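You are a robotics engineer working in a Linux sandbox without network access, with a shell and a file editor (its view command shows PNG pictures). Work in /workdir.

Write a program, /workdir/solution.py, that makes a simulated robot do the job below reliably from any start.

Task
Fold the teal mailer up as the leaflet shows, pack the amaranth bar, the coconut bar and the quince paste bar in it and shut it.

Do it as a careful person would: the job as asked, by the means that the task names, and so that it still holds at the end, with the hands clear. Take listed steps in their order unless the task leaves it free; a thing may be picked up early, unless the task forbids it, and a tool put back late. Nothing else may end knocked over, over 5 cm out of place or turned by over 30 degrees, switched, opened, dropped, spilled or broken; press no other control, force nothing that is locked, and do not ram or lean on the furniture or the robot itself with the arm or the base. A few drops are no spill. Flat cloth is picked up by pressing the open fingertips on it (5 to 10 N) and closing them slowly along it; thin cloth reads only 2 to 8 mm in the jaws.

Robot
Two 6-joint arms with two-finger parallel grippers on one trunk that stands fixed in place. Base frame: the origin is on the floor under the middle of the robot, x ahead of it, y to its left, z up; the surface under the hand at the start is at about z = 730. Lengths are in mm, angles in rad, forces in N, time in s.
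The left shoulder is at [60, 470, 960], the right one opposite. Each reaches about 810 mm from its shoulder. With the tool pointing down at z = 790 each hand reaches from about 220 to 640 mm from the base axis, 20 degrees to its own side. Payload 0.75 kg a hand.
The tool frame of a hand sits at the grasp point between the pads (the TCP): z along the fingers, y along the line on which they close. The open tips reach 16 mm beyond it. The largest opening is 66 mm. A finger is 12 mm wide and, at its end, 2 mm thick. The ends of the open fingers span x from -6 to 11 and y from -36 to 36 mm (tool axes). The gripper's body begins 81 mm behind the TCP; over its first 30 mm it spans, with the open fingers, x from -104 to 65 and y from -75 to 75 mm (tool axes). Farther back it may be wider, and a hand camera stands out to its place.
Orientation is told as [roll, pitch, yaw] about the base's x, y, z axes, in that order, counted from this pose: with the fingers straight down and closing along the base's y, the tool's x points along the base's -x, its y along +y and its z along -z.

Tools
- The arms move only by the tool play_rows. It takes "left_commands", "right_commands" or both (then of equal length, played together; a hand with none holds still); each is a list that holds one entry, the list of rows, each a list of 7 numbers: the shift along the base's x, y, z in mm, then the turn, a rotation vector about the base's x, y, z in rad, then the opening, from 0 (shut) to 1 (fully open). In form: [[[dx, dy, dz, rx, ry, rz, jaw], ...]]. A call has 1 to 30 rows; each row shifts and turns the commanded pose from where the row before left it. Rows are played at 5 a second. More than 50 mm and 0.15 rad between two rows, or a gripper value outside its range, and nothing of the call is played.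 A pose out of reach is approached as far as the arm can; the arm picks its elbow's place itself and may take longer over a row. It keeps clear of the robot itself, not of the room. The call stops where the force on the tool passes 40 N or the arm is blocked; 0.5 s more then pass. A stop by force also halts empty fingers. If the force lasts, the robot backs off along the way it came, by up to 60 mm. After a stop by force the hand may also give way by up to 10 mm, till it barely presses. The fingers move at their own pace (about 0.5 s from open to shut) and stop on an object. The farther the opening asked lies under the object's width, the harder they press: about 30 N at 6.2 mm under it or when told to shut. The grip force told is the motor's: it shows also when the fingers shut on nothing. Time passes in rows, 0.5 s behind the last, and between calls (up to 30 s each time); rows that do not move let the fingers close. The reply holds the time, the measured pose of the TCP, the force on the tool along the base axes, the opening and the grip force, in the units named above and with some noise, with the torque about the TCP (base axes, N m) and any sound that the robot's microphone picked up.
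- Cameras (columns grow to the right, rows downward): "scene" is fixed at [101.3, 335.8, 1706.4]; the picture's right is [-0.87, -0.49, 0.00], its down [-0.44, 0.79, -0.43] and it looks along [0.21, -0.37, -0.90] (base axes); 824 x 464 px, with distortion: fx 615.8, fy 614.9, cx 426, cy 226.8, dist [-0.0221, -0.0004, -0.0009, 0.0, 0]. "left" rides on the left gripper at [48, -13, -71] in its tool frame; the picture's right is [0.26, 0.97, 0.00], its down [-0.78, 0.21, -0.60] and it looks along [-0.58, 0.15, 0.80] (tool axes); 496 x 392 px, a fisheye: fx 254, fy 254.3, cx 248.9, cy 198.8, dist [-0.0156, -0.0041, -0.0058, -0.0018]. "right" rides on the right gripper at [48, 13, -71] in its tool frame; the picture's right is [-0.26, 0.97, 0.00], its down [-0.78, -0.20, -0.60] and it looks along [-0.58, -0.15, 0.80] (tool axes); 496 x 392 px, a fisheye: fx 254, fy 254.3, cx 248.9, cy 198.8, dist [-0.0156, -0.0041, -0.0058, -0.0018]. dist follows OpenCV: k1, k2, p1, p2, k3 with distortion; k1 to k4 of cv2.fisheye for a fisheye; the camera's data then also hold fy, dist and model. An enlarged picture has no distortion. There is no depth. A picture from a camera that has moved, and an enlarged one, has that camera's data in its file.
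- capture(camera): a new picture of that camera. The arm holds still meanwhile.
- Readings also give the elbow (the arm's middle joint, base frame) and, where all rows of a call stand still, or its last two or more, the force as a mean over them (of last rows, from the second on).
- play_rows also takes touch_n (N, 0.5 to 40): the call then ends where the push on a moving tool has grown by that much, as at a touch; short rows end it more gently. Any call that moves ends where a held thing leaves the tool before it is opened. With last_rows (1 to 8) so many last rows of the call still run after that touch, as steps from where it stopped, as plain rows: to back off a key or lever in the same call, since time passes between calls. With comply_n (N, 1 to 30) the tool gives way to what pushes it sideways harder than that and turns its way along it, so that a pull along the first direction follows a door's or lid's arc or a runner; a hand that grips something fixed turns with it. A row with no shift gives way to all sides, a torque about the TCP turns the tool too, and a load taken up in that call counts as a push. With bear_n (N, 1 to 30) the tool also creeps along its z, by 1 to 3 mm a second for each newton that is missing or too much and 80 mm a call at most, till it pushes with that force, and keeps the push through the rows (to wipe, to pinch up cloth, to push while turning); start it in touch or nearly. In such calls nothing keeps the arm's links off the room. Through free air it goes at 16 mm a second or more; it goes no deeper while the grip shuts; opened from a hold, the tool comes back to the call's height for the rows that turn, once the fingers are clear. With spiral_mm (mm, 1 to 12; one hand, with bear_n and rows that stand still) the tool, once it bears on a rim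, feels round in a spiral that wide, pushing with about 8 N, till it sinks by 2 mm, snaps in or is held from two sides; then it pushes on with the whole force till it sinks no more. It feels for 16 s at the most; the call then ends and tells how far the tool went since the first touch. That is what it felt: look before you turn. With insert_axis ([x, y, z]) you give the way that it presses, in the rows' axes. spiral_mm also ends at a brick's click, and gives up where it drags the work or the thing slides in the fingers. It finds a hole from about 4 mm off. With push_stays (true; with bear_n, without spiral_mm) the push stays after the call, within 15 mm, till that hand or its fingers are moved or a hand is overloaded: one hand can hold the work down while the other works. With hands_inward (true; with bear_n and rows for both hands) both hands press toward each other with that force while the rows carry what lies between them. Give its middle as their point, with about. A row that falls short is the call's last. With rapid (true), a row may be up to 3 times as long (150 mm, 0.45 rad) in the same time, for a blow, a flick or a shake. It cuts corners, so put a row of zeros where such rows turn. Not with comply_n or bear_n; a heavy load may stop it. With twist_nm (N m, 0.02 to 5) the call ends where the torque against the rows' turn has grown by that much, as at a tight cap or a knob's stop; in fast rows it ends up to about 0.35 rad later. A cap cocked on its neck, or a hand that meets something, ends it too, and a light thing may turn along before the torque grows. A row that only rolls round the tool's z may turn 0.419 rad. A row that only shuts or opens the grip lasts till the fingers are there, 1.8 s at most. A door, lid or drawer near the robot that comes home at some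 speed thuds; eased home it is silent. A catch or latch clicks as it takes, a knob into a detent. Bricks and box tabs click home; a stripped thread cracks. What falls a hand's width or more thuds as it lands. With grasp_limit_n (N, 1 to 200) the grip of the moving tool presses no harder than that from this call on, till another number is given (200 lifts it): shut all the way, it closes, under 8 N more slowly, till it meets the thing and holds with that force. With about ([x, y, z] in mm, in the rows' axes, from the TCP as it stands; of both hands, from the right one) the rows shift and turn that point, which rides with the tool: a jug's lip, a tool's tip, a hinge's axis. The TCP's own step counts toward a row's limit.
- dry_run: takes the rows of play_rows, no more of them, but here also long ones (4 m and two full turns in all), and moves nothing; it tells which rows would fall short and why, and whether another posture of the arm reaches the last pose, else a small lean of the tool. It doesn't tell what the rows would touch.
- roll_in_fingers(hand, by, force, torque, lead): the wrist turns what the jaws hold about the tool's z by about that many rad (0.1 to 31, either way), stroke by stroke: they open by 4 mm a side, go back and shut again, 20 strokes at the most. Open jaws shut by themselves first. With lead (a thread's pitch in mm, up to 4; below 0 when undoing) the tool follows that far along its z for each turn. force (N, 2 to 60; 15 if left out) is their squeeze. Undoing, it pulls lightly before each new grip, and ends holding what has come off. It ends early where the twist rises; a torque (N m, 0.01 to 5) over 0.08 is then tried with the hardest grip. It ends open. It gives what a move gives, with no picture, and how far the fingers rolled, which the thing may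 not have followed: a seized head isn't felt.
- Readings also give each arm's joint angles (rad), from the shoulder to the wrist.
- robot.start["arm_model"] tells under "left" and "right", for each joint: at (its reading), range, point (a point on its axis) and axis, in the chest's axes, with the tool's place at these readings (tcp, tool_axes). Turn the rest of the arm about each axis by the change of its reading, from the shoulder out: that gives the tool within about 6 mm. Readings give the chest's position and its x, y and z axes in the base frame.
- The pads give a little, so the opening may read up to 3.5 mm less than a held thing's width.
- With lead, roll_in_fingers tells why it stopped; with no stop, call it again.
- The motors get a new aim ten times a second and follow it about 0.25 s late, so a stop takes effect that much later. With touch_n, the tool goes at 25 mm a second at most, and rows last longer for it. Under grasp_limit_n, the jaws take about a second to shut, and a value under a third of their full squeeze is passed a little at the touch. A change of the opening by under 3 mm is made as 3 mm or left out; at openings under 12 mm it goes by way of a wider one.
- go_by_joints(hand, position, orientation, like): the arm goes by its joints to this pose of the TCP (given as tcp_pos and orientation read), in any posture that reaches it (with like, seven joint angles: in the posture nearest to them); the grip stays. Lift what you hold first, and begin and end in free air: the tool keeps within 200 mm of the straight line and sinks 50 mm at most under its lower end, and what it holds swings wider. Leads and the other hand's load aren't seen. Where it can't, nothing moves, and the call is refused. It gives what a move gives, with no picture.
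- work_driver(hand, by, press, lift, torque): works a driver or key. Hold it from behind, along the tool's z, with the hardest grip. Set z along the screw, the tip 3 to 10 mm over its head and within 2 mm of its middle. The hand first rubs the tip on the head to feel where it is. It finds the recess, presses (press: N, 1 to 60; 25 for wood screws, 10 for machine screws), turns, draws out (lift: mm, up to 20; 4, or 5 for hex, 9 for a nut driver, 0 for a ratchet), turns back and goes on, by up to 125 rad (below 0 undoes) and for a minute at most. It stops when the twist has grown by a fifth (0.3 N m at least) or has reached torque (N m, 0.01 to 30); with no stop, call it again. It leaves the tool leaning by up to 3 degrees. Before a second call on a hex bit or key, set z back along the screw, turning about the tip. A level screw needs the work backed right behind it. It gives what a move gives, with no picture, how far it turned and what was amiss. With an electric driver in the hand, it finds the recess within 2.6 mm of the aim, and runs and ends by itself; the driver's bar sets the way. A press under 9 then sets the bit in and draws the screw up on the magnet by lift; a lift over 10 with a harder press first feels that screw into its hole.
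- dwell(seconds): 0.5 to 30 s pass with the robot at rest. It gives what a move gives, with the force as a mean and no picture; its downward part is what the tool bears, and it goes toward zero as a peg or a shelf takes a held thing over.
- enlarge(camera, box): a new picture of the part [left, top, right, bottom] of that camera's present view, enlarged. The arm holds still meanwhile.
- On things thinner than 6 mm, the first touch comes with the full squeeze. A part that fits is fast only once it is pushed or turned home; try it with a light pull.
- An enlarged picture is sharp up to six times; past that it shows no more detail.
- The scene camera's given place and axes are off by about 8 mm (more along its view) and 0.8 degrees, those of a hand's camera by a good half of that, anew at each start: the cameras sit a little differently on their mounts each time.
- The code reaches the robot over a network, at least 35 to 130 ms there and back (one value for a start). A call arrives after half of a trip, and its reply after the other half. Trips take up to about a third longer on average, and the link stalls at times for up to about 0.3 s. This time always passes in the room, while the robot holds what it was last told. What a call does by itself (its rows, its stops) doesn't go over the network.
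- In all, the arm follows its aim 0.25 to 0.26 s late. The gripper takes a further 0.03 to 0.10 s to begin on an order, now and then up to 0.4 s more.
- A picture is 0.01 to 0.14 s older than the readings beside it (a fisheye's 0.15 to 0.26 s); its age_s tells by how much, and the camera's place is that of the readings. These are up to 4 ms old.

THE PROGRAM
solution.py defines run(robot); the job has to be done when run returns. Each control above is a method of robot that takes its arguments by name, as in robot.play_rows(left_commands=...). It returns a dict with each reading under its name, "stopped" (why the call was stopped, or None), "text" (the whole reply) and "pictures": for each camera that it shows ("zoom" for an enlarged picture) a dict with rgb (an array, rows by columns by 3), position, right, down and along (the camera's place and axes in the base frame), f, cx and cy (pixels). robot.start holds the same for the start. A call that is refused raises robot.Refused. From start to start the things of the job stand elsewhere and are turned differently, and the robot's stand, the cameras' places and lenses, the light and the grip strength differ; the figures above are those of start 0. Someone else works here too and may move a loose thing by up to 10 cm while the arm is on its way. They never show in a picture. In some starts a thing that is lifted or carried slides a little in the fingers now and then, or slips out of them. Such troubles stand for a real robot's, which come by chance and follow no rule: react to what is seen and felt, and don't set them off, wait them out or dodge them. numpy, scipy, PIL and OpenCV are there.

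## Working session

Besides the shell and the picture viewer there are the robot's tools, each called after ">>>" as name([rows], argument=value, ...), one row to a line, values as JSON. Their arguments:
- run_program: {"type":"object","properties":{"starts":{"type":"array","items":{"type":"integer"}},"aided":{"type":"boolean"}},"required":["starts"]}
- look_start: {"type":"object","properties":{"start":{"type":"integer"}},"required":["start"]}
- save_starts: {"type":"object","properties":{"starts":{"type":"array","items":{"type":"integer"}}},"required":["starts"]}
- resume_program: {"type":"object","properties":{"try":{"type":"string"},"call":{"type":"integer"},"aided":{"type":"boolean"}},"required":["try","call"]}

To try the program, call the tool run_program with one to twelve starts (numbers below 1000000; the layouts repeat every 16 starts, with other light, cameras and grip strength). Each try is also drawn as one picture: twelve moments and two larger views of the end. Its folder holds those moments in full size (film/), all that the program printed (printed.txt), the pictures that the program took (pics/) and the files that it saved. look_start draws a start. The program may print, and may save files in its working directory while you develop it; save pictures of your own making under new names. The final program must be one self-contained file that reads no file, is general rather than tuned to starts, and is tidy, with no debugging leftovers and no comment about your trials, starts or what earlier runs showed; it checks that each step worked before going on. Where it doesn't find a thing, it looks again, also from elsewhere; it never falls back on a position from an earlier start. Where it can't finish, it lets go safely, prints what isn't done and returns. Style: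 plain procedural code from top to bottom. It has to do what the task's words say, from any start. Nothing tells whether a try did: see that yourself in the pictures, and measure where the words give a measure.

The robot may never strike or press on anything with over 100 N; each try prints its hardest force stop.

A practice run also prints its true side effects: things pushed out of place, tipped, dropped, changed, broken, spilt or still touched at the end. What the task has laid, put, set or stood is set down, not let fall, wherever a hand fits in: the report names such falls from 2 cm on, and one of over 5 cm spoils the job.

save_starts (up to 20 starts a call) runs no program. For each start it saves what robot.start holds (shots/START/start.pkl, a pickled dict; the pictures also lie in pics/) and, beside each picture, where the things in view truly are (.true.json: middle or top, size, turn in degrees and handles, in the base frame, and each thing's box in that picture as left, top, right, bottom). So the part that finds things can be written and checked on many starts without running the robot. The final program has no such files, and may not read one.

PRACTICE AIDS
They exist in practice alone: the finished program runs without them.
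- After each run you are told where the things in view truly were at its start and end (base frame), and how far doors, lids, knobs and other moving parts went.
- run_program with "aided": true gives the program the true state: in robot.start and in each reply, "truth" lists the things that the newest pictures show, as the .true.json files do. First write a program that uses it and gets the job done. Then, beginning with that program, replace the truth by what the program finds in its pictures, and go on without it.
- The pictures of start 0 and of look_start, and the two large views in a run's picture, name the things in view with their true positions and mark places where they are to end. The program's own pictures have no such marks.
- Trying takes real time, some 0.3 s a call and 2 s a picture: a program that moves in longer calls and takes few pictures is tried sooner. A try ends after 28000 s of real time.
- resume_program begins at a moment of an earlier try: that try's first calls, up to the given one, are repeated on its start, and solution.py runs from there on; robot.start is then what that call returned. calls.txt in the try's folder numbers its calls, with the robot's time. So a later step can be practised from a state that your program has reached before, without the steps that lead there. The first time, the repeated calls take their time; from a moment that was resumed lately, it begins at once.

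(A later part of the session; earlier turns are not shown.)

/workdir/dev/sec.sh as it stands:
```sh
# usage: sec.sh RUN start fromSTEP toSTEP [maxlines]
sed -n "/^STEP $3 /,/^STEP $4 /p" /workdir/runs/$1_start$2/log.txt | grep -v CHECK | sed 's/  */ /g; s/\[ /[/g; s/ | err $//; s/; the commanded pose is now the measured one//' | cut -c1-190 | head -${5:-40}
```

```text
truly, parts that move: teal mailer right front ear turns from 90 (shut) to 0 (open) degrees: -0 at the start, -5 to 139 on the way, 89.4 at the end; teal mailer front wall turns from 90 (shut) to 0 (open) degrees: 0 at the start, 0 to 137.2 on the way, 89.1 at the end; teal mailer right wall top turns from 90 (shut) to 0 (open) degrees: -0 at the start, -0.1 to 98.8 on the way, 84 at the end; teal mailer right outer wall turns from 90 (shut) to 0 (open) degrees: -0 at the start, -0 to 90.5 on the way, 89.6 at the end; teal mailer right inner wall turns from 90 (shut) to 0 (open) degrees: -0 at the start, -0.1 to 109.4 on the way, 95.3 at the end; teal mailer right back ear turns from 90 (shut) to 0 (open) degrees: 0 at the start, -1.2 to 145.5 on the way, 89.5 at the end; teal mailer right lid wing turns from 90 (shut) to 0 (open) degrees: 0 at the start, 0 to 158.2 on the way, 94.5 at the end; teal mailer left front ear turns from 90 (shut) to 0 (open) degrees: -0 at the start, -5 to 149.9 on the way, 89.4 at the end

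start 214: the program ran to its end; ended at 1173 s after 535 calls; force stops 0; side effects: none; picture: runs/096_start214/film.png
truly, at the start (base frame, mm): teal mailer middle [335.0, -59.0, 731.0], turned -71.0 degrees; amaranth bar middle [461.0, 186.0, 738.0], turned 88.0 degrees; teal mailer inside top [339.0, -57.0, 733.0], turned -71.0 degrees; coconut bar middle [308.0, 216.0, 738.0], turned -100.0 degrees; quince paste bar middle [589.0, 168.0, 738.0], turned 136.0 degrees; teal mailer right back ear middle [444.0, -130.0, 731.0], turned to 0.0 degrees (shut 90.0, open 0.0); teal mailer back wall middle [412.0, -32.0, 731.0], turned to -0.0 degrees (shut 90.0, open 0.0); teal mailer right outer wall middle [372.0, -166.0, 731.0], turned to -0.0 degrees (shut 90.0, open 0.0); teal mailer right wall top middle [383.0, -197.0, 731.0], turned to -0.0 degrees (shut 90.0, open 0.0); teal mailer right lid wing middle [518.0, -95.0, 731.0], turned to 0.0 degrees (shut 90.0, open 0.0); teal mailer lid middle [487.0, -7.0, 731.0], turned to -0.0 degrees (shut 90.0, open 0.0); teal mailer right inner wall middle [393.0, -227.0, 731.0], turned to -0.0 degrees (shut 90.0, open 0.0); teal mailer right front ear middle [293.0, -181.0, 731.0], turned to -0.0 degrees (shut 90.0, open 0.0); teal mailer left inner wall middle [278.0, 109.0, 731.0], turned to -0.0 degrees (shut 90.0, open 0.0); teal mailer front wall middle [259.0, -85.0, 731.0], turned to 0.0 degrees (shut 90.0, open 0.0); teal mailer left back ear middle [377.0, 64.0, 731.0], turned to 0.0 degrees (shut 90.0, open 0.0)
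truly, at the end (base frame, mm): teal mailer middle [370.0, -36.0, 731.0], turned -88.0 degrees; amaranth bar middle [368.0, -40.0, 741.0], turned 92.0 degrees; teal mailer inside top [374.0, -35.0, 733.0], turned -88.0 degrees; coconut bar middle [370.0, -38.0, 773.0], turned -89.0 degrees; quince paste bar middle [371.0, -43.0, 757.0], turned 91.0 degrees; folded t-shirt middle [383.0, -385.0, 761.0], turned -89.0 degrees; folded t-shirt middle [375.0, -393.0, 740.0], turned -91.0 degrees; teal mailer right wall top middle [373.0, -116.0, 791.0], turned to 82.2 degrees (shut 90.0, open 0.0); teal mailer left wall top middle [368.0, 45.0, 791.0], turned to 83.8 degrees (shut 90.0, open 0.0); teal mailer right outer wall middle [373.0, -119.0, 761.0], turned to 89.6 degrees (shut 90.0, open 0.0); teal mailer right front ear middle [343.0, -116.0, 760.0], turned to 89.4 degrees (shut 90.0, open 0.0); teal mailer right inner wall middle [372.0, -112.0, 763.0], turned to 97.0 degrees (shut 90.0, open 0.0); teal mailer right lid wing middle [373.0, -104.0, 767.0], turned to 98.4 degrees (shut 90.0, open 0.0); teal mailer right back ear middle [401.0, -115.0, 759.0], turned to 89.5 degrees (shut 90.0, open 0.0); teal mailer left outer wall middle [368.0, 48.0, 761.0], turned to 89.6 degrees (shut 90.0, open 0.0); teal mailer left front ear middle [339.0, 44.0, 760.0], turned to 89.4 degrees (shut 90.0, open 0.0)
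truly, parts that move: teal mailer right back ear turns from 90 (shut) to 0 (open) degrees: 0 at the start, -1.2 to 147 on the way, 89.5 at the end; teal mailer back wall turns from 90 (shut) to 0 (open) degrees: -0 at the start, -0 to 93.7 on the way, 90.7 at the end; teal mailer right outer wall turns from 90 (shut) to 0 (open) degrees: -0 at the start, -0 to 90.5 on the way, 89.6 at the end; teal mailer right wall top turns from 90 (shut) to 0 (open) degrees: -0 at the start, -0.6 to 98.6 on the way, 82.2 at the end; teal mailer right lid wing turns from 90 (shut) to 0 (open) degrees: 0 at the start, 0 to 164.5 on the way, 98.4 at the end; teal mailer lid turns from 90 (shut) to 0 (open) degrees: -0 at the start, -80.6 to 91.4 on the way, 91.4 at the end; teal mailer right inner wall turns from 90 (shut) to 0 (open) degrees: -0 at the start, -0 to 109.2 on the way, 97 at the end; teal mailer right front ear turns from 90 (shut) to 0 (open) degrees: -0 at the start, -10.3 to 149.5 on the way, 89.4 at the end

start 202: the program ran to its end; ended at 1324 s after 631 calls; force stops 0; side effects: none; picture: runs/096_start202/film.png
truly, at the start (base frame, mm): teal mailer middle [424.0, -62.0, 731.0], turned 160.0 degrees; amaranth bar middle [550.0, 112.0, 738.0], turned -71.0 degrees; teal mailer inside top [423.0, -66.0, 733.0], turned 160.0 degrees; coconut bar middle [402.0, 129.0, 738.0], turned 141.0 degrees; quince paste bar middle [631.0, 82.0, 738.0], turned 107.0 degrees; teal mailer right back ear middle [301.0, -102.0, 731.0], turned to 0.0 degrees (shut 90.0, open 0.0); teal mailer back wall middle [397.0, -138.0, 731.0], turned to -0.0 degrees (shut 90.0, open 0.0); teal mailer right outer wall middle [318.0, -23.0, 731.0], turned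 to -0.0 degrees (shut 90.0, open 0.0); teal mailer right lid wing middle [281.0, -181.0, 731.0], turned to 0.0 degrees (shut 90.0, open 0.0); teal mailer right front ear middle [356.0, 48.0, 731.0], turned to -0.0 degrees (shut 90.0, open 0.0); teal mailer right wall top middle [288.0, -12.0, 731.0], turned to -0.0 degrees (shut 90.0, open 0.0); teal mailer lid middle [369.0, -213.0, 731.0], turned to -0.0 degrees (shut 90.0, open 0.0); teal mailer front wall middle [452.0, 14.0, 731.0], turned to 0.0 degrees (shut 90.0, open 0.0); teal mailer right inner wall middle [258.0, -1.0, 731.0], turned to -0.0 degrees (shut 90.0, open 0.0); teal mailer left back ear middle [493.0, -172.0, 731.0], turned to 0.0 degrees (shut 90.0, open 0.0); teal mailer tuck flap middle [343.0, -284.0, 731.0], turned to -0.0 degrees (shut 90.0, open 0.0)
truly, at the end (base frame, mm): teal mailer middle [366.0, -37.0, 731.0], turned -89.0 degrees; amaranth bar middle [362.0, -44.0, 757.0], turned -89.0 degrees; teal mailer inside top [370.0, -37.0, 733.0], turned -89.0 degrees; coconut bar middle [364.0, -43.0, 741.0], turned 92.0 degrees; quince paste bar middle [363.0, -45.0, 773.0], turned 91.0 degrees; folded t-shirt middle [383.0, -485.0, 761.0], turned -89.0 degrees; teal mailer right wall top middle [367.0, -117.0, 791.0], turned to 83.5 degrees (shut 90.0, open 0.0); teal mailer left wall top middle [364.0, 44.0, 791.0], turned to 88.1 degrees (shut 90.0, open 0.0); folded t-shirt middle [375.0, -493.0, 740.0], turned -91.0 degrees; teal mailer right outer wall middle [367.0, -120.0, 761.0], turned to 89.6 degrees (shut 90.0, open 0.0); teal mailer right front ear middle [338.0, -117.0, 760.0], turned to 89.4 degrees (shut 90.0, open 0.0); teal mailer right inner wall middle [367.0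, -113.0, 763.0], turned to 95.7 degrees (shut 90.0, open 0.0); teal mailer right lid wing middle [368.0, -104.0, 767.0], turned to 101.2 degrees (shut 90.0, open 0.0); teal mailer right back ear middle [395.0, -116.0, 759.0], turned to 89.5 degrees (shut 90.0, open 0.0); teal mailer left outer wall middle [364.0, 47.0, 761.0], turned to 89.5 degrees (shut 90.0, open 0.0); teal mailer left front ear middle [335.0, 43.0, 760.0], turned to 89.4 degrees (shut 90.0, open 0.0)
truly, parts that move: teal mailer right back ear turns from 90 (shut) to 0 (open) degrees: 0 at the start, -1.2 to 144.8 on the way, 89.5 at the end; teal mailer back wall turns from 90 (shut) to 0 (open) degrees: -0 at the start, -0 to 93.8 on the way, 90.7 at the end; teal mailer right outer wall turns from 90 (shut) to 0 (open) degrees: -0 at the start, -0 to 90.5 on the way, 89.6 at the end; teal mailer right lid wing turns from 90 (shut) to 0 (open) degrees: 0 at the start, 0 to 169.1 on the way, 101.2 at the end; teal mailer right front ear turns from 90 (shut) to 0 (open) degrees: -0 at the start, -9.5 to 150.5 on the way, 89.4 at the end; teal mailer right wall top turns from 90 (shut) to 0 (open) degrees: -0 at the start, -0.5 to 99 on the way, 83.5 at the end; teal mailer lid turns from 90 (shut) to 0 (open) degrees: -0 at the start, -83.1 to 91.4 on the way, 91.3 at the end; teal mailer front wall turns from 90 (shut) to 0 (open) degrees: 0 at the start, 0 to 139.4 on the way, 89.1 at the end

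start 174: the program ran to its end; ended at 1352 s after 627 calls; force stops 0; side effects: none; picture: runs/096_start174/film.png
truly, at the start (base frame, mm): teal mailer middle [438.0, -93.0, 731.0], turned -130.0 degrees; amaranth bar middle [334.0, 78.0, 738.0], turned -100.0 degrees; teal mailer inside top [441.0, -96.0, 733.0], turned -130.0 degrees; coconut bar middle [259.0, 122.0, 738.0], turned 108.0 degrees; quince paste bar middle [597.0, 139.0, 738.0], turned 160.0 degrees; teal mailer left front ear middle [443.0, 36.0, 731.0], turned to -0.0 degrees (shut 90.0, open 0.0); teal mailer right front ear middle [311.0, -120.0, 731.0], turned to -0.0 degrees (shut 90.0, open 0.0); teal mailer front wall middle [376.0, -41.0, 731.0], turned to 0.0 degrees (shut 90.0, open 0.0); teal mailer right outer wall middle [365.0, -180.0, 731.0], turned to -0.0 degrees (shut 90.0, open 0.0); teal mailer right wall top middle [344.0, -205.0, 731.0], turned to -0.0 degrees (shut 90.0, open 0.0); teal mailer right inner wall middle [323.0, -229.0, 731.0], turned to -0.0 degrees (shut 90.0, open 0.0); teal mailer right back ear middle [433.0, -223.0, 731.0], turned to 0.0 degrees (shut 90.0, open 0.0); teal mailer left outer wall middle [511.0, -7.0, 731.0], turned to -0.0 degrees (shut 90.0, open 0.0); teal mailer left wall top middle [532.0, 18.0, 731.0], turned to -0.0 degrees (shut 90.0, open 0.0); teal mailer back wall middle [500.0, -146.0, 731.0], turned to -0.0 degrees (shut 90.0, open 0.0); teal mailer left inner wall middle [553.0, 42.0, 731.0], turned to -0.0 degrees (shut 90.0, open 0.0)
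truly, at the end (base frame, mm): teal mailer middle [367.0, -26.0, 731.0], turned -90.0 degrees; teal mailer inside top [371.0, -26.0, 733.0], turned -90.0 degrees; coconut bar middle [366.0, -30.0, 741.0], turned 91.0 degrees; folded t-shirt middle [383.0, -485.0, 761.0], turned -89.0 degrees; teal mailer right wall top middle [368.0, -106.0, 791.0], turned to 84.6 degrees (shut 90.0, open 0.0); teal mailer left wall top middle [367.0, 54.0, 790.0], turned to 94.8 degrees (shut 90.0, open 0.0); folded t-shirt middle [375.0, -493.0, 740.0], turned -91.0 degrees; teal mailer right outer wall middle [368.0, -110.0, 761.0], turned to 89.5 degrees (shut 90.0, open 0.0); teal mailer right front ear middle [338.0, -106.0, 760.0], turned to 89.4 degrees (shut 90.0, open 0.0); teal mailer left outer wall middle [367.0, 58.0, 761.0], turned to 89.6 degrees (shut 90.0, open 0.0); teal mailer right inner wall middle [368.0, -102.0, 762.0], turned to 94.7 degrees (shut 90.0, open 0.0); teal mailer left front ear middle [337.0, 54.0, 760.0], turned to 89.4 degrees (shut 90.0, open 0.0); teal mailer right lid wing middle [369.0, -96.0, 767.0], turned to 96.6 degrees (shut 90.0, open 0.0); teal mailer left inner wall middle [367.0, 50.0, 761.0], turned to 84.5 degrees (shut 90.0, open 0.0); teal mailer left lid wing middle [368.0, 44.0, 767.0], turned to 95.2 degrees (shut 90.0, open 0.0); teal mailer lid middle [368.0, -26.0, 788.0], turned to 91.4 degrees (shut 90.0, open 0.0)
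truly, parts that move: teal mailer left front ear turns from 90 (shut) to 0 (open) degrees: -0 at the start, -9.5 to 152.2 on the way, 89.4 at the end; teal mailer right front ear turns from 90 (shut) to 0 (open) degrees: -0 at the start, -9.5 to 149.3 on the way, 89.4 at the end; teal mailer front wall turns from 90 (shut) to 0 (open) degrees: 0 at the start, 0 to 139.4 on the way, 89.1 at the end; teal mailer right outer wall turns from 90 (shut) to 0 (open) degrees: -0 at the start, -0 to 90.5 on the way, 89.5 at the end; teal mailer right wall top turns from 90 (shut) to 0 (open) degrees: -0 at the start, -0.4 to 98.5 on the way, 84.6 at the end; teal mailer right inner wall turns from 90 (shut) to 0 (open) degrees: -0 at the start, -0.1 to 109.2 on the way, 94.7 at the end; teal mailer right back ear turns from 90 (shut) to 0 (open) degrees: 0 at the start, -1.2 to 148.7 on the way, 89.5 at the end; teal mailer left outer wall turns from 90 (shut) to 0 (open) degrees: -0 at the start, -0 to 91.3 on the way, 89.6 at the end
make room on the table: the amaranth bar has been moved
shut the lid: the left fingers have slipped off the wall

start 227: the program ran to its end; ended at 1159 s after 535 calls; force stops 0; side effects: none; picture: runs/096_start227/film.png
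truly, at the start (base frame, mm): teal mailer middle [348.0, -111.0, 731.0], turned -68.0 degrees; amaranth bar middle [469.0, 162.0, 738.0], turned -83.0 degrees; teal mailer inside top [352.0, -110.0, 733.0], turned -68.0 degrees; coconut bar middle [371.0, 143.0, 738.0], turned 134.0 degrees; quince paste bar middle [570.0, 153.0, 738.0], turned 21.0 degrees; teal mailer front wall middle [274.0, -142.0, 731.0], turned to 0.0 degrees (shut 90.0, open 0.0); teal mailer back wall middle [424.0, -80.0, 731.0], turned to -0.0 degrees (shut 90.0, open 0.0); teal mailer left outer wall middle [306.0, -6.0, 731.0], turned to -0.0 degrees (shut 90.0, open 0.0); teal mailer left front ear middle [236.0, -46.0, 731.0], turned to -0.0 degrees (shut 90.0, open 0.0); teal mailer right outer wall middle [391.0, -216.0, 731.0], turned to -0.0 degrees (shut 90.0, open 0.0); teal mailer left back ear middle [383.0, 14.0, 731.0], turned to 0.0 degrees (shut 90.0, open 0.0); teal mailer right front ear middle [314.0, -236.0, 731.0], turned to -0.0 degrees (shut 90.0, open 0.0); teal mailer left wall top middle [293.0, 24.0, 731.0], turned to -0.0 degrees (shut 90.0, open 0.0); teal mailer right back ear middle [461.0, -176.0, 731.0], turned to 0.0 degrees (shut 90.0, open 0.0); teal mailer right wall top middle [404.0, -246.0, 731.0], turned to -0.0 degrees (shut 90.0, open 0.0); teal mailer left inner wall middle [281.0, 54.0, 731.0], turned to -0.0 degrees (shut 90.0, open 0.0)
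truly, at the end (base frame, mm): teal mailer middle [373.0, -36.0, 731.0], turned -90.0 degrees; amaranth bar middle [373.0, -46.0, 741.0], turned -90.0 degrees; teal mailer inside top [377.0, -36.0, 733.0], turned -90.0 degrees; coconut bar middle [373.0, -43.0, 757.0], turned 90.0 degrees; quince paste bar middle [375.0, -37.0, 773.0], turned -90.0 degrees; folded t-shirt middle [383.0, -435.0, 761.0], turned -89.0 degrees; folded t-shirt middle [375.0, -443.0, 740.0], turned -91.0 degrees; teal mailer right wall top middle [373.0, -116.0, 791.0], turned to 81.0 degrees (shut 90.0, open 0.0); teal mailer left wall top middle [374.0, 44.0, 791.0], turned to 86.0 degrees (shut 90.0, open 0.0); teal mailer right outer wall middle [373.0, -119.0, 761.0], turned to 89.6 degrees (shut 90.0, open 0.0); teal mailer right front ear middle [343.0, -116.0, 760.0], turned to 89.4 degrees (shut 90.0, open 0.0); teal mailer right inner wall middle [373.0, -112.0, 763.0], turned to 98.2 degrees (shut 90.0, open 0.0); teal mailer right lid wing middle [374.0, -106.0, 767.0], turned to 96.2 degrees (shut 90.0, open 0.0); teal mailer right back ear middle [401.0, -116.0, 759.0], turned to 89.5 degrees (shut 90.0, open 0.0); teal mailer left outer wall middle [374.0, 48.0, 761.0], turned to 89.5 degrees (shut 90.0, open 0.0); teal mailer left front ear middle [344.0, 44.0, 760.0], turned to 89.4 degrees (shut 90.0, open 0.0)
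truly, parts that move: teal mailer front wall turns from 90 (shut) to 0 (open) degrees: 0 at the start, 0 to 139.9 on the way, 89.1 at the end; teal mailer back wall turns from 90 (shut) to 0 (open) degrees: -0 at the start, -0 to 94.7 on the way, 90.7 at the end; teal mailer left outer wall turns from 90 (shut) to 0 (open) degrees: -0 at the start, -0 to 90.6 on the way, 89.5 at the end; teal mailer left front ear turns from 90 (shut) to 0 (open) degrees: -0 at the start, -10.7 to 149 on the way, 89.4 at the end; teal mailer right outer wall turns from 90 (shut) to 0 (open) degrees: -0 at the start, -0 to 90.5 on the way, 89.6 at the end; teal mailer left back ear turns from 90 (shut) to 0 (open) degrees: 0 at the start, -8.3 to 155 on the way, 89.5 at the end; teal mailer right front ear turns from 90 (shut) to 0 (open) degrees: -0 at the start, -10.7 to 150.5 on the way, 89.4 at the end; teal mailer left wall top turns from 90 (shut) to 0 (open) degrees: -0 at the start, -0.1 to 92.1 on the way, 86 at the end

start 211: the program ran to its end; ended at 1230 s after 552 calls; force stops 0; side effects: none; picture: runs/096_start211/film.png
truly, at the start (base frame, mm): teal mailer middle [348.0, -111.0, 731.0], turned -68.0 degrees; amaranth bar middle [469.0, 162.0, 738.0], turned -83.0 degrees; teal mailer inside top [352.0, -110.0, 733.0], turned -68.0 degrees; coconut bar middle [371.0, 143.0, 738.0], turned 134.0 degrees; quince paste bar middle [570.0, 153.0, 738.0], turned 21.0 degrees; teal mailer left lid wing middle [462.0, 36.0, 731.0], turned to 0.0 degrees (shut 90.0, open 0.0); teal mailer left inner wall middle [281.0, 54.0, 731.0], turned to -0.0 degrees (shut 90.0, open 0.0); teal mailer left back ear middle [383.0, 14.0, 731.0], turned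 to 0.0 degrees (shut 90.0, open 0.0); teal mailer left wall top middle [293.0, 24.0, 731.0], turned to -0.0 degrees (shut 90.0, open 0.0); teal mailer front wall middle [274.0, -142.0, 731.0], turned to 0.0 degrees (shut 90.0, open 0.0); teal mailer right front ear middle [314.0, -236.0, 731.0], turned to -0.0 degrees (shut 90.0, open 0.0); teal mailer left outer wall middle [306.0, -6.0, 731.0], turned to -0.0 degrees (shut 90.0, open 0.0); teal mailer right outer wall middle [391.0, -216.0, 731.0], turned to -0.0 degrees (shut 90.0, open 0.0); teal mailer back wall middle [424.0, -80.0, 731.0], turned to -0.0 degrees (shut 90.0, open 0.0); teal mailer left front ear middle [236.0, -46.0, 731.0], turned to -0.0 degrees (shut 90.0, open 0.0); teal mailer right wall top middle [404.0, -246.0, 731.0], turned to -0.0 degrees (shut 90.0, open 0.0)
truly, at the end (base frame, mm): teal mailer middle [369.0, -39.0, 731.0], turned -91.0 degrees; amaranth bar middle [370.0, -42.0, 757.0], turned -91.0 degrees; teal mailer inside top [373.0, -39.0, 733.0], turned -91.0 degrees; coconut bar middle [369.0, -39.0, 773.0], turned 89.0 degrees; quince paste bar middle [370.0, -47.0, 741.0], turned -90.0 degrees; folded t-shirt middle [383.0, -435.0, 761.0], turned -89.0 degrees; folded t-shirt middle [375.0, -443.0, 740.0], turned -91.0 degrees; teal mailer right wall top middle [368.0, -119.0, 791.0], turned to 85.4 degrees (shut 90.0, open 0.0); teal mailer left wall top middle [370.0, 41.0, 790.0], turned to 94.1 degrees (shut 90.0, open 0.0); teal mailer right outer wall middle [368.0, -123.0, 761.0], turned to 89.5 degrees (shut 90.0, open 0.0); teal mailer right front ear middle [339.0, -119.0, 760.0], turned to 89.4 degrees (shut 90.0, open 0.0); teal mailer right inner wall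 middle [368.0, -116.0, 762.0], turned to 93.9 degrees (shut 90.0, open 0.0); teal mailer right lid wing middle [369.0, -109.0, 767.0], turned to 95.5 degrees (shut 90.0, open 0.0); teal mailer right back ear middle [396.0, -120.0, 759.0], turned to 89.5 degrees (shut 90.0, open 0.0); teal mailer left outer wall middle [370.0, 44.0, 761.0], turned to 89.6 degrees (shut 90.0, open 0.0); teal mailer left front ear middle [341.0, 41.0, 760.0], turned to 89.4 degrees (shut 90.0, open 0.0)
truly, parts that move: teal mailer left lid wing turns from 90 (shut) to 0 (open) degrees: 0 at the start, 0 to 167.2 on the way, 100.3 at the end; teal mailer left inner wall turns from 90 (shut) to 0 (open) degrees: -0 at the start, -0 to 110.2 on the way, 85.2 at the end; teal mailer left back ear turns from 90 (shut) to 0 (open) degrees: 0 at the start, -7.5 to 153.4 on the way, 89.5 at the end; teal mailer left wall top turns from 90 (shut) to 0 (open) degrees: -0 at the start, -0.1 to 95.1 on the way, 94.1 at the end; teal mailer front wall turns from 90 (shut) to 0 (open) degrees: 0 at the start, 0 to 139.1 on the way, 89.1 at the end; teal mailer right front ear turns from 90 (shut) to 0 (open) degrees: -0 at the start, -8.9 to 147.1 on the way, 89.4 at the end; teal mailer left outer wall turns from 90 (shut) to 0 (open) degrees: -0 at the start, -0 to 90.6 on the way, 89.6 at the end; teal mailer right outer wall turns from 90 (shut) to 0 (open) degrees: -0 at the start, -0 to 90.5 on the way, 89.5 at the end

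start 189: the program ran to its end; ended at 1279 s after 583 calls; force stops 0; side effects: none; picture: runs/096_start189/film.png
truly, at the start (base frame, mm): teal mailer middle [391.0, -138.0, 731.0], turned -117.0 degrees; amaranth bar middle [449.0, 93.0, 738.0], turned 7.0 degrees; teal mailer inside top [394.0, -140.0, 733.0], turned -117.0 degrees; coconut bar middle [302.0, 123.0, 738.0], turned -92.0 degrees; quince paste bar middle [443.0, 161.0, 738.0], turned -13.0 degrees; teal mailer front wall middle [319.0, -102.0, 731.0], turned to 0.0 degrees (shut 90.0, open 0.0); teal mailer right front ear middle [274.0, -194.0, 731.0], turned to -0.0 degrees (shut 90.0, open 0.0); teal mailer left inner wall middle [471.0, 20.0, 731.0], turned to -0.0 degrees (shut 90.0, open 0.0); teal mailer left front ear middle [366.0, -11.0, 731.0], turned to -0.0 degrees (shut 90.0, open 0.0); teal mailer right outer wall middle [340.0, -239.0, 731.0], turned to -0.0 degrees (shut 90.0, open 0.0); teal mailer left outer wall middle [442.0, -38.0, 731.0], turned to -0.0 degrees (shut 90.0, open 0.0); teal mailer left wall top middle [457.0, -8.0, 731.0], turned to -0.0 degrees (shut 90.0, open 0.0); teal mailer back wall middle [463.0, -175.0, 731.0], turned to -0.0 degrees (shut 90.0, open 0.0); teal mailer right wall top middle [325.0, -269.0, 731.0], turned to -0.0 degrees (shut 90.0, open 0.0); teal mailer right back ear middle [415.0, -266.0, 731.0], turned to 0.0 degrees (shut 90.0, open 0.0); teal mailer left back ear middle [508.0, -83.0, 731.0], turned to 0.0 degrees (shut 90.0, open 0.0)
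truly, at the end (base frame, mm): teal mailer middle [365.0, -34.0, 731.0], turned -89.0 degrees; amaranth bar middle [364.0, -40.0, 757.0], turned -89.0 degrees; teal mailer inside top [369.0, -34.0, 733.0], turned -89.0 degrees; coconut bar middle [364.0, -40.0, 773.0], turned -89.0 degrees; quince paste bar middle [361.0, -39.0, 741.0], turned -89.0 degrees; folded t-shirt middle [383.0, -435.0, 761.0], turned -89.0 degrees; folded t-shirt middle [375.0, -443.0, 740.0], turned -91.0 degrees; teal mailer right wall top middle [366.0, -114.0, 791.0], turned to 84.2 degrees (shut 90.0, open 0.0); teal mailer left wall top middle [364.0, 46.0, 791.0], turned to 80.7 degrees (shut 90.0, open 0.0); teal mailer right outer wall middle [366.0, -118.0, 761.0], turned to 89.6 degrees (shut 90.0, open 0.0); teal mailer right front ear middle [336.0, -115.0, 760.0], turned to 89.4 degrees (shut 90.0, open 0.0); teal mailer right inner wall middle [365.0, -110.0, 763.0], turned to 95.0 degrees (shut 90.0, open 0.0); teal mailer right lid wing middle [366.0, -104.0, 767.0], turned to 96.2 degrees (shut 90.0, open 0.0); teal mailer right back ear middle [394.0, -114.0, 759.0], turned to 89.5 degrees (shut 90.0, open 0.0); teal mailer left outer wall middle [364.0, 49.0, 761.0], turned to 89.6 degrees (shut 90.0, open 0.0); teal mailer left front ear middle [334.0, 46.0, 760.0], turned to 89.4 degrees (shut 90.0, open 0.0)
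truly, parts that move: teal mailer front wall turns from 90 (shut) to 0 (open) degrees: 0 at the start, 0 to 140.1 on the way, 89.1 at the end; teal mailer right front ear turns from 90 (shut) to 0 (open) degrees: -0 at the start, -11 to 143.1 on the way, 89.4 at the end; teal mailer left inner wall turns from 90 (shut) to 0 (open) degrees: -0 at the start, -0 to 109.9 on the way, 98.6 at the end; teal mailer left front ear turns from 90 (shut) to 0 (open) degrees: -0 at the start, -11 to 149.6 on the way, 89.4 at the end; teal mailer right outer wall turns from 90 (shut) to 0 (open) degrees: -0 at the start, -0 to 90.5 on the way, 89.6 at the end; teal mailer left outer wall turns from 90 (shut) to 0 (open) degrees: -0 at the start, -0 to 90.8 on the way, 89.6 at the end; teal mailer left wall top turns from 90 (shut) to 0 (open) degrees: -0 at the start, -0.1 to 90.7 on the way, 80.7 at the end; teal mailer back wall turns from 90 (shut) to 0 (open) degrees: -0 at the start, -0 to 93.6 on the way, 90.7 at the end

start 229: the program ran to its end; ended at 1207 s after 563 calls; force stops 0; side effects: none; picture: runs/096_start229/film.png
truly, at the start (base frame, mm): teal mailer middle [339.0, -106.0, 731.0], turned -55.0 degrees; amaranth bar middle [634.0, 163.0, 738.0], turned -57.0 degrees; teal mailer inside top [342.0, -104.0, 733.0], turned -55.0 degrees; coconut bar middle [284.0, 167.0, 738.0], turned 32.0 degrees; quince paste bar middle [518.0, 150.0, 738.0], turned -32.0 degrees; teal mailer left outer wall middle [274.0, -13.0, 731.0], turned to -0.0 degrees (shut 90.0, open 0.0); teal mailer left front ear middle [215.0, -67.0, 731.0], turned to -0.0 degrees (shut 90.0, open 0.0); teal mailer left wall top middle [255.0, 14.0, 731.0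], turned to -0.0 degrees (shut 90.0, open 0.0); teal mailer front wall middle [272.0, -152.0, 731.0], turned to 0.0 degrees (shut 90.0, open 0.0); teal mailer left back ear middle [346.0, 24.0, 731.0], turned to 0.0 degrees (shut 90.0, open 0.0); teal mailer left inner wall middle [237.0, 40.0, 731.0], turned to -0.0 degrees (shut 90.0, open 0.0); teal mailer left lid wing middle [417.0, 62.0, 731.0], turned to 0.0 degrees (shut 90.0, open 0.0); teal mailer back wall middle [405.0, -60.0, 731.0], turned to -0.0 degrees (shut 90.0, open 0.0); teal mailer right front ear middle [332.0, -235.0, 731.0], turned to -0.0 degrees (shut 90.0, open 0.0); teal mailer right outer wall middle [403.0, -199.0, 731.0], turned to -0.0 degrees (shut 90.0, open 0.0); teal mailer lid middle [470.0, -14.0, 731.0], turned to -0.0 degrees (shut 90.0, open 0.0)
truly, at the end (base frame, mm): teal mailer middle [370.0, -38.0, 731.0], turned -90.0 degrees; amaranth bar middle [369.0, -46.0, 773.0], turned -90.0 degrees; teal mailer inside top [374.0, -38.0, 733.0], turned -90.0 degrees; coconut bar middle [370.0, -44.0, 757.0], turned -90.0 degrees; quince paste bar middle [368.0, -45.0, 741.0], turned -90.0 degrees; folded t-shirt middle [383.0, -435.0, 761.0], turned -89.0 degrees; folded t-shirt middle [375.0, -443.0, 740.0], turned -91.0 degrees; teal mailer right wall top middle [370.0, -118.0, 791.0], turned to 81.6 degrees (shut 90.0, open 0.0); teal mailer left wall top middle [370.0, 42.0, 791.0], turned to 81.6 degrees (shut 90.0, open 0.0); teal mailer right outer wall middle [370.0, -121.0, 761.0], turned to 89.6 degrees (shut 90.0, open 0.0); teal mailer right front ear middle [340.0, -118.0, 760.0], turned to 89.4 degrees (shut 90.0, open 0.0); teal mailer right inner wall middle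 [370.0, -114.0, 763.0], turned to 97.6 degrees (shut 90.0, open 0.0); teal mailer right lid wing middle [371.0, -108.0, 767.0], turned to 95.9 degrees (shut 90.0, open 0.0); teal mailer right back ear middle [398.0, -118.0, 759.0], turned to 89.5 degrees (shut 90.0, open 0.0); teal mailer left outer wall middle [370.0, 46.0, 761.0], turned to 89.6 degrees (shut 90.0, open 0.0); teal mailer left front ear middle [341.0, 42.0, 760.0], turned to 89.4 degrees (shut 90.0, open 0.0)
truly, parts that move: teal mailer left outer wall turns from 90 (shut) to 0 (open) degrees: -0 at the start, -0 to 90.8 on the way, 89.6 at the end; teal mailer left front ear turns from 90 (shut) to 0 (open) degrees: -0 at the start, -8 to 156.7 on the way, 89.4 at the end; teal mailer left wall top turns from 90 (shut) to 0 (open) degrees: -0 at the start, -0.1 to 90.6 on the way, 81.6 at the end; teal mailer front wall turns from 90 (shut) to 0 (open) degrees: 0 at the start, 0 to 138.7 on the way, 89.1 at the end; teal mailer left back ear turns from 90 (shut) to 0 (open) degrees: 0 at the start, -7.6 to 154.6 on the way, 89.5 at the end; teal mailer left inner wall turns from 90 (shut) to 0 (open) degrees: -0 at the start, -0 to 102.2 on the way, 97.6 at the end; teal mailer left lid wing turns from 90 (shut) to 0 (open) degrees: 0 at the start, 0 to 156.7 on the way, 93.6 at the end; teal mailer back wall turns from 90 (shut) to 0 (open) degrees: -0 at the start, -0 to 94 on the way, 90.7 at the end

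start 236: the program ran to its end; ended at 1193 s after 567 calls; force stops 0; side effects: none; picture: runs/096_start236/film.png
truly, at the start (base frame, mm): teal mailer middle [313.0, -87.0, 731.0], turned -76.0 degrees; amaranth bar middle [416.0, 150.0, 738.0], turned 26.0 degrees; teal mailer inside top [317.0, -86.0, 733.0], turned -76.0 degrees; coconut bar middle [271.0, 211.0, 738.0], turned -177.0 degrees; quince paste bar middle [523.0, 119.0, 738.0], turned -54.0 degrees; teal mailer right outer wall middle [341.0, -197.0, 731.0], turned to -0.0 degrees (shut 90.0, open 0.0); teal mailer back wall middle [392.0, -67.0, 731.0], turned to -0.0 degrees (shut 90.0, open 0.0); teal mailer right back ear middle [415.0, -167.0, 731.0], turned to 0.0 degrees (shut 90.0, open 0.0); teal mailer front wall middle [235.0, -107.0, 731.0], turned to 0.0 degrees (shut 90.0, open 0.0); teal mailer right wall top middle [349.0, -229.0, 731.0], turned to -0.0 degrees (shut 90.0, open 0.0); teal mailer right front ear middle [261.0, -206.0, 731.0], turned to -0.0 degrees (shut 90.0, open 0.0); teal mailer left inner wall middle [270.0, 85.0, 731.0], turned to -0.0 degrees (shut 90.0, open 0.0); teal mailer right inner wall middle [357.0, -260.0, 731.0], turned to -0.0 degrees (shut 90.0, open 0.0); teal mailer left back ear middle [365.0, 32.0, 731.0], turned to 0.0 degrees (shut 90.0, open 0.0); teal mailer left wall top middle [278.0, 54.0, 731.0], turned to -0.0 degrees (shut 90.0, open 0.0); teal mailer lid middle [469.0, -48.0, 731.0], turned to -0.0 degrees (shut 90.0, open 0.0)
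truly, at the end (base frame, mm): teal mailer middle [375.0, -31.0, 731.0], turned -90.0 degrees; amaranth bar middle [374.0, -38.0, 773.0], turned -90.0 degrees; teal mailer inside top [379.0, -31.0, 733.0], turned -90.0 degrees; coconut bar middle [375.0, -32.0, 741.0], turned 91.0 degrees; quince paste bar middle [375.0, -38.0, 757.0], turned -90.0 degrees; folded t-shirt middle [333.0, -385.0, 761.0], turned -89.0 degrees; folded t-shirt middle [325.0, -393.0, 740.0], turned -91.0 degrees; teal mailer right wall top middle [376.0, -111.0, 791.0], turned to 81.8 degrees (shut 90.0, open 0.0); teal mailer left wall top middle [375.0, 49.0, 791.0], turned to 81.3 degrees (shut 90.0, open 0.0); teal mailer right outer wall middle [376.0, -115.0, 761.0], turned to 89.6 degrees (shut 90.0, open 0.0); teal mailer right front ear middle [346.0, -111.0, 760.0], turned to 89.4 degrees (shut 90.0, open 0.0); teal mailer right inner wall middle [376.0, -107.0, 763.0], turned to 97.5 degrees (shut 90.0, open 0.0); teal mailer right lid wing middle [377.0, -101.0, 767.0], turned to 95.9 degrees (shut 90.0, open 0.0); teal mailer right back ear middle [404.0, -111.0, 759.0], turned to 89.5 degrees (shut 90.0, open 0.0); teal mailer left outer wall middle [375.0, 53.0, 761.0], turned to 89.6 degrees (shut 90.0, open 0.0); teal mailer left front ear middle [346.0, 49.0, 760.0], turned to 89.4 degrees (shut 90.0, open 0.0)
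truly, parts that move: teal mailer right outer wall turns from 90 (shut) to 0 (open) degrees: -0 at the start, -0 to 90.5 on the way, 89.6 at the end; teal mailer back wall turns from 90 (shut) to 0 (open) degrees: -0 at the start, -0 to 93.1 on the way, 91.3 at the end; teal mailer right back ear turns from 90 (shut) to 0 (open) degrees: 0 at the start, -1.1 to 146.9 on the way, 89.5 at the end; teal mailer front wall turns from 90 (shut) to 0 (open) degrees: 0 at the start, 0 to 139.6 on the way, 89.1 at the end; teal mailer right wall top turns from 90 (shut) to 0 (open) degrees: -0 at the start, -0.8 to 98.5 on the way, 81.8 at the end; teal mailer right front ear turns from 90 (shut) to 0 (open) degrees: -0 at the start, -9.8 to 138.5 on the way, 89.4 at the end; teal mailer left inner wall turns from 90 (shut) to 0 (open) degrees: -0 at the start, -0 to 108.3 on the way, 97.9 at the end; teal mailer right inner wall turns from 90 (shut) to 0 (open) degrees: -0 at the start, -0 to 108.9 on the way, 97.5 at the end
make room on the table: the quince paste bar has been moved

start 235: the program ran to its end; ended at 1209 s after 570 calls; force stops 0; side effects: none; picture: runs/096_start235/film.png
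truly, at the start (base frame, mm): teal mailer middle [365.0, -45.0, 731.0], turned -114.0 degrees; amaranth bar middle [546.0, 122.0, 738.0], turned -85.0 degrees; teal mailer inside top [369.0, -46.0, 733.0], turned -114.0 degrees; coconut bar middle [341.0, 176.0, 738.0], turned -9.0 degrees; quince paste bar middle [637.0, 127.0, 738.0], turned 133.0 degrees; teal mailer right back ear middle [395.0, -171.0, 731.0], turned to 0.0 degrees (shut 90.0, open 0.0); teal mailer back wall middle [439.0, -78.0, 731.0], turned to -0.0 degrees (shut 90.0, open 0.0); teal mailer right outer wall middle [319.0, -148.0, 731.0], turned to -0.0 degrees (shut 90.0, open 0.0); teal mailer right lid wing middle [473.0, -196.0, 731.0], turned to 0.0 degrees (shut 90.0, open 0.0); teal mailer right wall top middle [305.0, -178.0, 731.0], turned to -0.0 degrees (shut 90.0, open 0.0); teal mailer lid middle [511.0, -111.0, 731.0], turned to -0.0 degrees (shut 90.0, open 0.0); teal mailer right inner wall middle [292.0, -207.0, 731.0], turned to -0.0 degrees (shut 90.0, open 0.0); teal mailer right front ear middle [250.0, -105.0, 731.0], turned to -0.0 degrees (shut 90.0, open 0.0); teal mailer front wall middle [292.0, -11.0, 731.0], turned to 0.0 degrees (shut 90.0, open 0.0); teal mailer left back ear middle [480.0, 16.0, 731.0], turned to 0.0 degrees (shut 90.0, open 0.0); teal mailer tuck flap middle [580.0, -142.0, 731.0], turned to -0.0 degrees (shut 90.0, open 0.0)
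truly, at the end (base frame, mm): teal mailer middle [375.0, -27.0, 731.0], turned -89.0 degrees; amaranth bar middle [374.0, -34.0, 741.0], turned -89.0 degrees; teal mailer inside top [379.0, -27.0, 733.0], turned -89.0 degrees; coconut bar middle [372.0, -33.0, 757.0], turned -89.0 degrees; quince paste bar middle [372.0, -37.0, 773.0], turned 91.0 degrees; folded t-shirt middle [433.0, -435.0, 761.0], turned -89.0 degrees; folded t-shirt middle [425.0, -443.0, 740.0], turned -91.0 degrees; teal mailer right wall top middle [376.0, -107.0, 791.0], turned to 80.5 degrees (shut 90.0, open 0.0); teal mailer left wall top middle [373.0, 53.0, 791.0], turned to 81.9 degrees (shut 90.0, open 0.0); teal mailer right outer wall middle [376.0, -110.0, 761.0], turned to 89.6 degrees (shut 90.0, open 0.0); teal mailer right front ear middle [347.0, -107.0, 760.0], turned to 89.4 degrees (shut 90.0, open 0.0); teal mailer right inner wall middle [376.0, -103.0, 763.0], turned to 98.7 degrees (shut 90.0, open 0.0); teal mailer left outer wall middle [373.0, 57.0, 761.0], turned to 89.6 degrees (shut 90.0, open 0.0); teal mailer right lid wing middle [377.0, -96.0, 767.0], turned to 96.2 degrees (shut 90.0, open 0.0); teal mailer right back ear middle [405.0, -106.0, 759.0], turned to 89.5 degrees (shut 90.0, open 0.0); teal mailer left front ear middle [344.0, 53.0, 760.0], turned to 89.4 degrees (shut 90.0, open 0.0)
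truly, parts that move: teal mailer right back ear turns from 90 (shut) to 0 (open) degrees: 0 at the start, -1.1 to 148.2 on the way, 89.5 at the end; teal mailer back wall turns from 90 (shut) to 0 (open) degrees: -0 at the start, -0 to 94.5 on the way, 90.8 at the end; teal mailer right outer wall turns from 90 (shut) to 0 (open) degrees: -0 at the start, -0 to 90.5 on the way, 89.6 at the end; teal mailer right lid wing turns from 90 (shut) to 0 (open) degrees: 0 at the start, 0 to 162.6 on the way, 96.2 at the end; teal mailer right wall top turns from 90 (shut) to 0 (open) degrees: -0 at the start, -0.1 to 98.6 on the way, 80.5 at the end; teal mailer lid turns from 90 (shut) to 0 (open) degrees: -0 at the start, -82.7 to 91.4 on the way, 91.4 at the end; teal mailer right inner wall turns from 90 (shut) to 0 (open) degrees: -0 at the start, -0 to 109.5 on the way, 98.7 at the end; teal mailer right front ear turns from 90 (shut) to 0 (open) degrees: -0 at the start, -10.3 to 147.7 on the way, 89.4 at the end
```

```bash
cd /workdir; for s in 241 244 250 214 202 174 227 211 189 229 236 235; do echo "== $s"; sh dev/sec.sh 096 $s 22 99 400 | grep -E 'touched|tipped|holding|AMISS|down' | cut -c1-170 | head -12; done
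```

```text
== 241
[609 t=1323] touched x 80.0 sunk -0.7 given 1.2 Louter=90 Ltop=83 (378,-35,-90,t0) tip [-78 -12 65] miss [-1 1 1] F [0 2 23] w 51.1
[614 t=1334] tipped lid=72 Lwing=96 (378,-35,-90,t0) tip [41 -2 78] miss [1 1 1] F [-1 2 3] w 0.0
[615 t=1334] holding Ltop=83 (378,-35,-90,t0) tip [-76 -11 65] miss [-2 0 1] F [0 2 21] w 51.1
[637 t=1362] holding Ltop=83 (378,-35,-90,t0) tip [-79 -7 65] miss [-2 0 0] F [0 0 22] w 51.1
[645 t=1370] down lid=91 tuck=88 (375,-35,-90,t0) tip [13 -44 54] miss [1 0 -1] F [-2 3 10] w 58.4
== 244
[530 t=1153] touched x 80.0 sunk 0.4 given -1.2 Linner=85 Ltop=95 (376,-37,-90,t0) tip [-76 -14 64] miss [1 -2 0] F [4 2 21] w 48.3
[535 t=1164] tipped lid=70 Lwing=106 (376,-37,-90,t0) tip [39 -1 80] miss [-1 2 3] F [0 2 5] w 0.0
[536 t=1164] holding Ltop=95 (376,-37,-90,t0) tip [-75 -14 64] miss [0 -3 0] F [0 1 24] w 48.3
[558 t=1193] holding Ltop=95 (376,-37,-90,t0) tip [-75 -13 64] miss [0 -3 0] F [0 1 22] w 48.3
[566 t=1201] down lid=91 tuck=88 (371,-38,-91,t0) tip [13 -44 53] miss [1 0 -1] F [-7 6 13] w 59.0
== 250
[611 t=1233] touched x 80.0 sunk -0.3 given 2.4 Ltop=84 (370,-33,-89,t0) tip [-80 -11 65] miss [-2 1 0] F [2 1 22] w 49.6
[616 t=1243] tipped lid=69 Lwing=90 (370,-33,-89,t0) tip [40 0 80] miss [0 3 3] F [1 1 4] w 0.0
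[617 t=1243] holding Ltop=84 (370,-33,-89,t0) tip [-80 -7 63] miss [-5 0 -2] F [0 1 21] w 49.6
[639 t=1270] holding Ltop=84 (370,-35,-89,t0) tip [-91 -14 39] miss [-15 -7 -26] F [0 1 2] w 49.6
[647 t=1278] down lid=91 tuck=88 (368,-37,-89,t0) tip [12 -43 55] miss [1 0 -1] F [-3 4 12] w 59.2
== 214
[493 t=1082] touched x 80.0 sunk 0.2 given 2.0 Ltop=83 (373,-32,-89,t0) tip [-79 -11 64] miss [-2 1 0] F [1 1 21] w 51.3
[498 t=1093] tipped lid=73 Lwing=94 (373,-32,-89,t0) tip [40 -2 78] miss [0 1 1] F [-1 2 4] w 0.0
[499 t=1093] holding Ltop=83 (373,-32,-89,t0) tip [-80 -12 64] miss [-3 1 0] F [1 1 21] w 51.0
[521 t=1124] holding Ltop=84 (374,-33,-88,t0) tip [-81 -14 57] miss [-7 -1 -8] F [-2 2 14] w 51.0
[529 t=1132] down lid=91 tuck=88 (371,-35,-88,t0) tip [12 -42 54] miss [0 2 -1] F [-1 3 14] w 59.7
== 202
[589 t=1233] touched x 80.0 sunk -0.3 given 0.7 Louter=90 Ltop=88 Linner=91 (371,-36,-89,t0) tip [-78 -10 65] miss [-1 2 0] F [0 2 22] w 51.0
[594 t=1244] tipped lid=71 Lwing=92 (371,-36,-89,t0) tip [39 -1 79] miss [-1 1 2] F [-1 1 4] w 0.0
[595 t=1244] holding Ltop=88 (371,-36,-89,t0) tip [-76 -5 65] miss [-2 2 0] F [2 2 22] w 50.8
[617 t=1275] holding Ltop=88 (371,-36,-89,t0) tip [-74 -6 65] miss [-2 2 0] F [0 0 22] w 51.0
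[625 t=1283] down (366,-36,-89,t0) tip [12 -42 56] miss [0 1 2] F [-2 4 15] w 59.5
== 174
[563 t=1199] touched x 80.0 sunk -1.3 given 0.8 Ltop=81 Linner=98 (373,-30,-90,t0) tip [-78 -11 66] miss [-1 1 1] F [5 4 19] w 50.9
[568 t=1210] tipped lid=73 Lwing=94 (373,-32,-89,t0) tip [40 -3 78] miss [0 -1 1] F [-1 3 3] w 0.0
[569 t=1210] holding Ltop=82 (373,-32,-89,t0) tip [-85 -11 55] miss [-9 -1 -9] F [-3 1 14] w 50.9
[575 t=1219] AMISS shut the lid | the left fingers have slipped off the wall | at ['shut_lid']
[594 t=1279] touched x 78.5 sunk -2.4 given -1.3 Ltop=95 Linner=84 (374,-34,-90,t0) tip [-74 -15 67] miss [1 -3 2] F [2 2 20] w 50.9
[613 t=1302] holding Ltop=95 (373,-31,-90,t0) tip [-69 -16 65] miss [1 -4 1] F [5 2 19] w 50.9
[621 t=1310] down lid=91 tuck=88 (368,-26,-90,t0) tip [13 -43 53] miss [1 3 0] F [-3 3 15] w 59.0
== 227
[493 t=1069] touched x 80.0 sunk -1.1 given 1.4 Ltop=86 (379,-34,-90,t0) tip [-79 -11 66] miss [-1 1 1] F [3 3 22] w 51.1
[498 t=1080] tipped Lwing=97 lid=73 (379,-34,-90,t0) tip [39 -2 78] miss [-1 1 1] F [0 1 4] w 0.0
[499 t=1080] holding Ltop=86 (379,-34,-90,t0) tip [-78 -15 65] miss [-3 1 0] F [0 3 22] w 50.8
[521 t=1108] holding Ltop=86 (379,-35,-90,t0) tip [-80 -14 63] miss [-5 0 -1] F [-1 1 22] w 50.8
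[529 t=1117] down lid=91 tuck=88 (373,-36,-90,t0) tip [13 -44 53] miss [1 0 -2] F [0 3 14] w 59.5
== 211
[510 t=1141] touched x 80.0 sunk -0.8 given -1.5 Linner=85 Ltop=95 (378,-34,-90,t0) tip [-76 -15 65] miss [2 -3 1] F [5 3 22] w 50.8
[515 t=1152] tipped Lwing=100 lid=71 (378,-34,-90,t0) tip [40 -2 79] miss [0 1 3] F [0 1 3] w 0.0
[516 t=1152] holding Ltop=95 (378,-34,-90,t0) tip [-72 -20 65] miss [1 -4 1] F [1 1 25] w 50.8
[538 t=1180] holding Ltop=95 (378,-34,-90,t0) tip [-74 -18 65] miss [0 -5 1] F [1 0 24] w 50.8
[546 t=1188] down lid=91 tuck=88 (369,-39,-91,t0) tip [14 -44 54] miss [2 0 -1] F [-2 3 14] w 59.6
== 189
[541 t=1184] touched x 80.0 sunk -0.4 given 0.6 Louter=90 Ltop=81 (371,-30,-89,t0) tip [-78 -13 65] miss [-1 -1 0] F [-1 1 23] w 48.6
[546 t=1195] tipped lid=70 Lwing=95 (371,-30,-89,t0) tip [39 -2 78] miss [-1 1 1] F [0 3 4] w 0.0
[547 t=1195] holding Ltop=81 (371,-30,-89,t0) tip [-76 -14 65] miss [-1 -1 0] F [-1 0 20] w 48.4
[569 t=1228] holding Ltop=81 (372,-30,-89,t0) tip [-78 -10 65] miss [-1 -1 0] F [-2 0 20] w 48.4
[577 t=1237] down lid=91 tuck=88 (365,-34,-89,t0) tip [10 -43 53] miss [-1 1 -2] F [-6 4 14] w 58.2
== 229
[521 t=1116] touched x 80.0 sunk -1.0 given 1.3 Ltop=82 (374,-36,-90,t0) tip [-78 -11 66] miss [-1 1 1] F [2 3 22] w 51.1
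[526 t=1127] tipped Lwing=94 lid=71 (374,-36,-90,t0) tip [39 -3 80] miss [-1 0 3] F [0 2 3] w 0.0
[527 t=1127] holding Ltop=82 (374,-36,-90,t0) tip [-76 -11 65] miss [-2 1 1] F [1 1 23] w 51.1
[549 t=1157] holding Ltop=82 (374,-37,-90,t0) tip [-77 -11 60] miss [-6 1 -5] F [-3 1 17] w 51.1
[557 t=1165] down lid=91 tuck=88 (371,-37,-90,t0) tip [12 -42 55] miss [2 1 -1] F [-6 6 12] w 59.3
== 236
[525 t=1102] touched x 80.0 sunk -0.8 given 1.5 Ltop=81 (380,-30,-89,t0) tip [-79 -10 65] miss [-2 2 1] F [0 2 21] w 51.0
[530 t=1113] tipped lid=74 Lwing=96 (380,-30,-89,t0) tip [40 -4 76] miss [0 -2 -1] F [0 1 4] w 0.0
[531 t=1113] holding Ltop=81 (380,-30,-89,t0) tip [-77 -9 64] miss [-3 2 0] F [1 2 22] w 51.0
[553 t=1144] holding Ltop=81 (380,-30,-89,t0) tip [-78 -9 64] miss [-3 2 -1] F [-1 1 22] w 51.0
[561 t=1152] down lid=91 tuck=88 (376,-31,-90,t0) tip [13 -43 54] miss [1 1 -1] F [-2 4 12] w 58.8
== 235
[528 t=1119] touched x 80.0 sunk -0.6 given 1.8 Ltop=82 (381,-27,-88,t0) tip [-79 -10 65] miss [-2 2 1] F [0 3 22] w 51.0
[533 t=1129] tipped lid=70 Lwing=92 (381,-27,-89,t0) tip [39 -2 79] miss [-1 1 2] F [0 2 3] w 0.0
[534 t=1129] holding Ltop=82 (381,-27,-89,t0) tip [-77 -8 65] miss [-3 2 0] F [1 1 20] w 51.0
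[556 t=1160] holding Ltop=82 (381,-27,-88,t0) tip [-73 -8 63] miss [-4 1 -1] F [0 1 21] w 51.0
[564 t=1168] down lid=91 tuck=88 (375,-27,-89,t0) tip [11 -44 54] miss [1 0 1] F [-1 3 12] w 58.8
```

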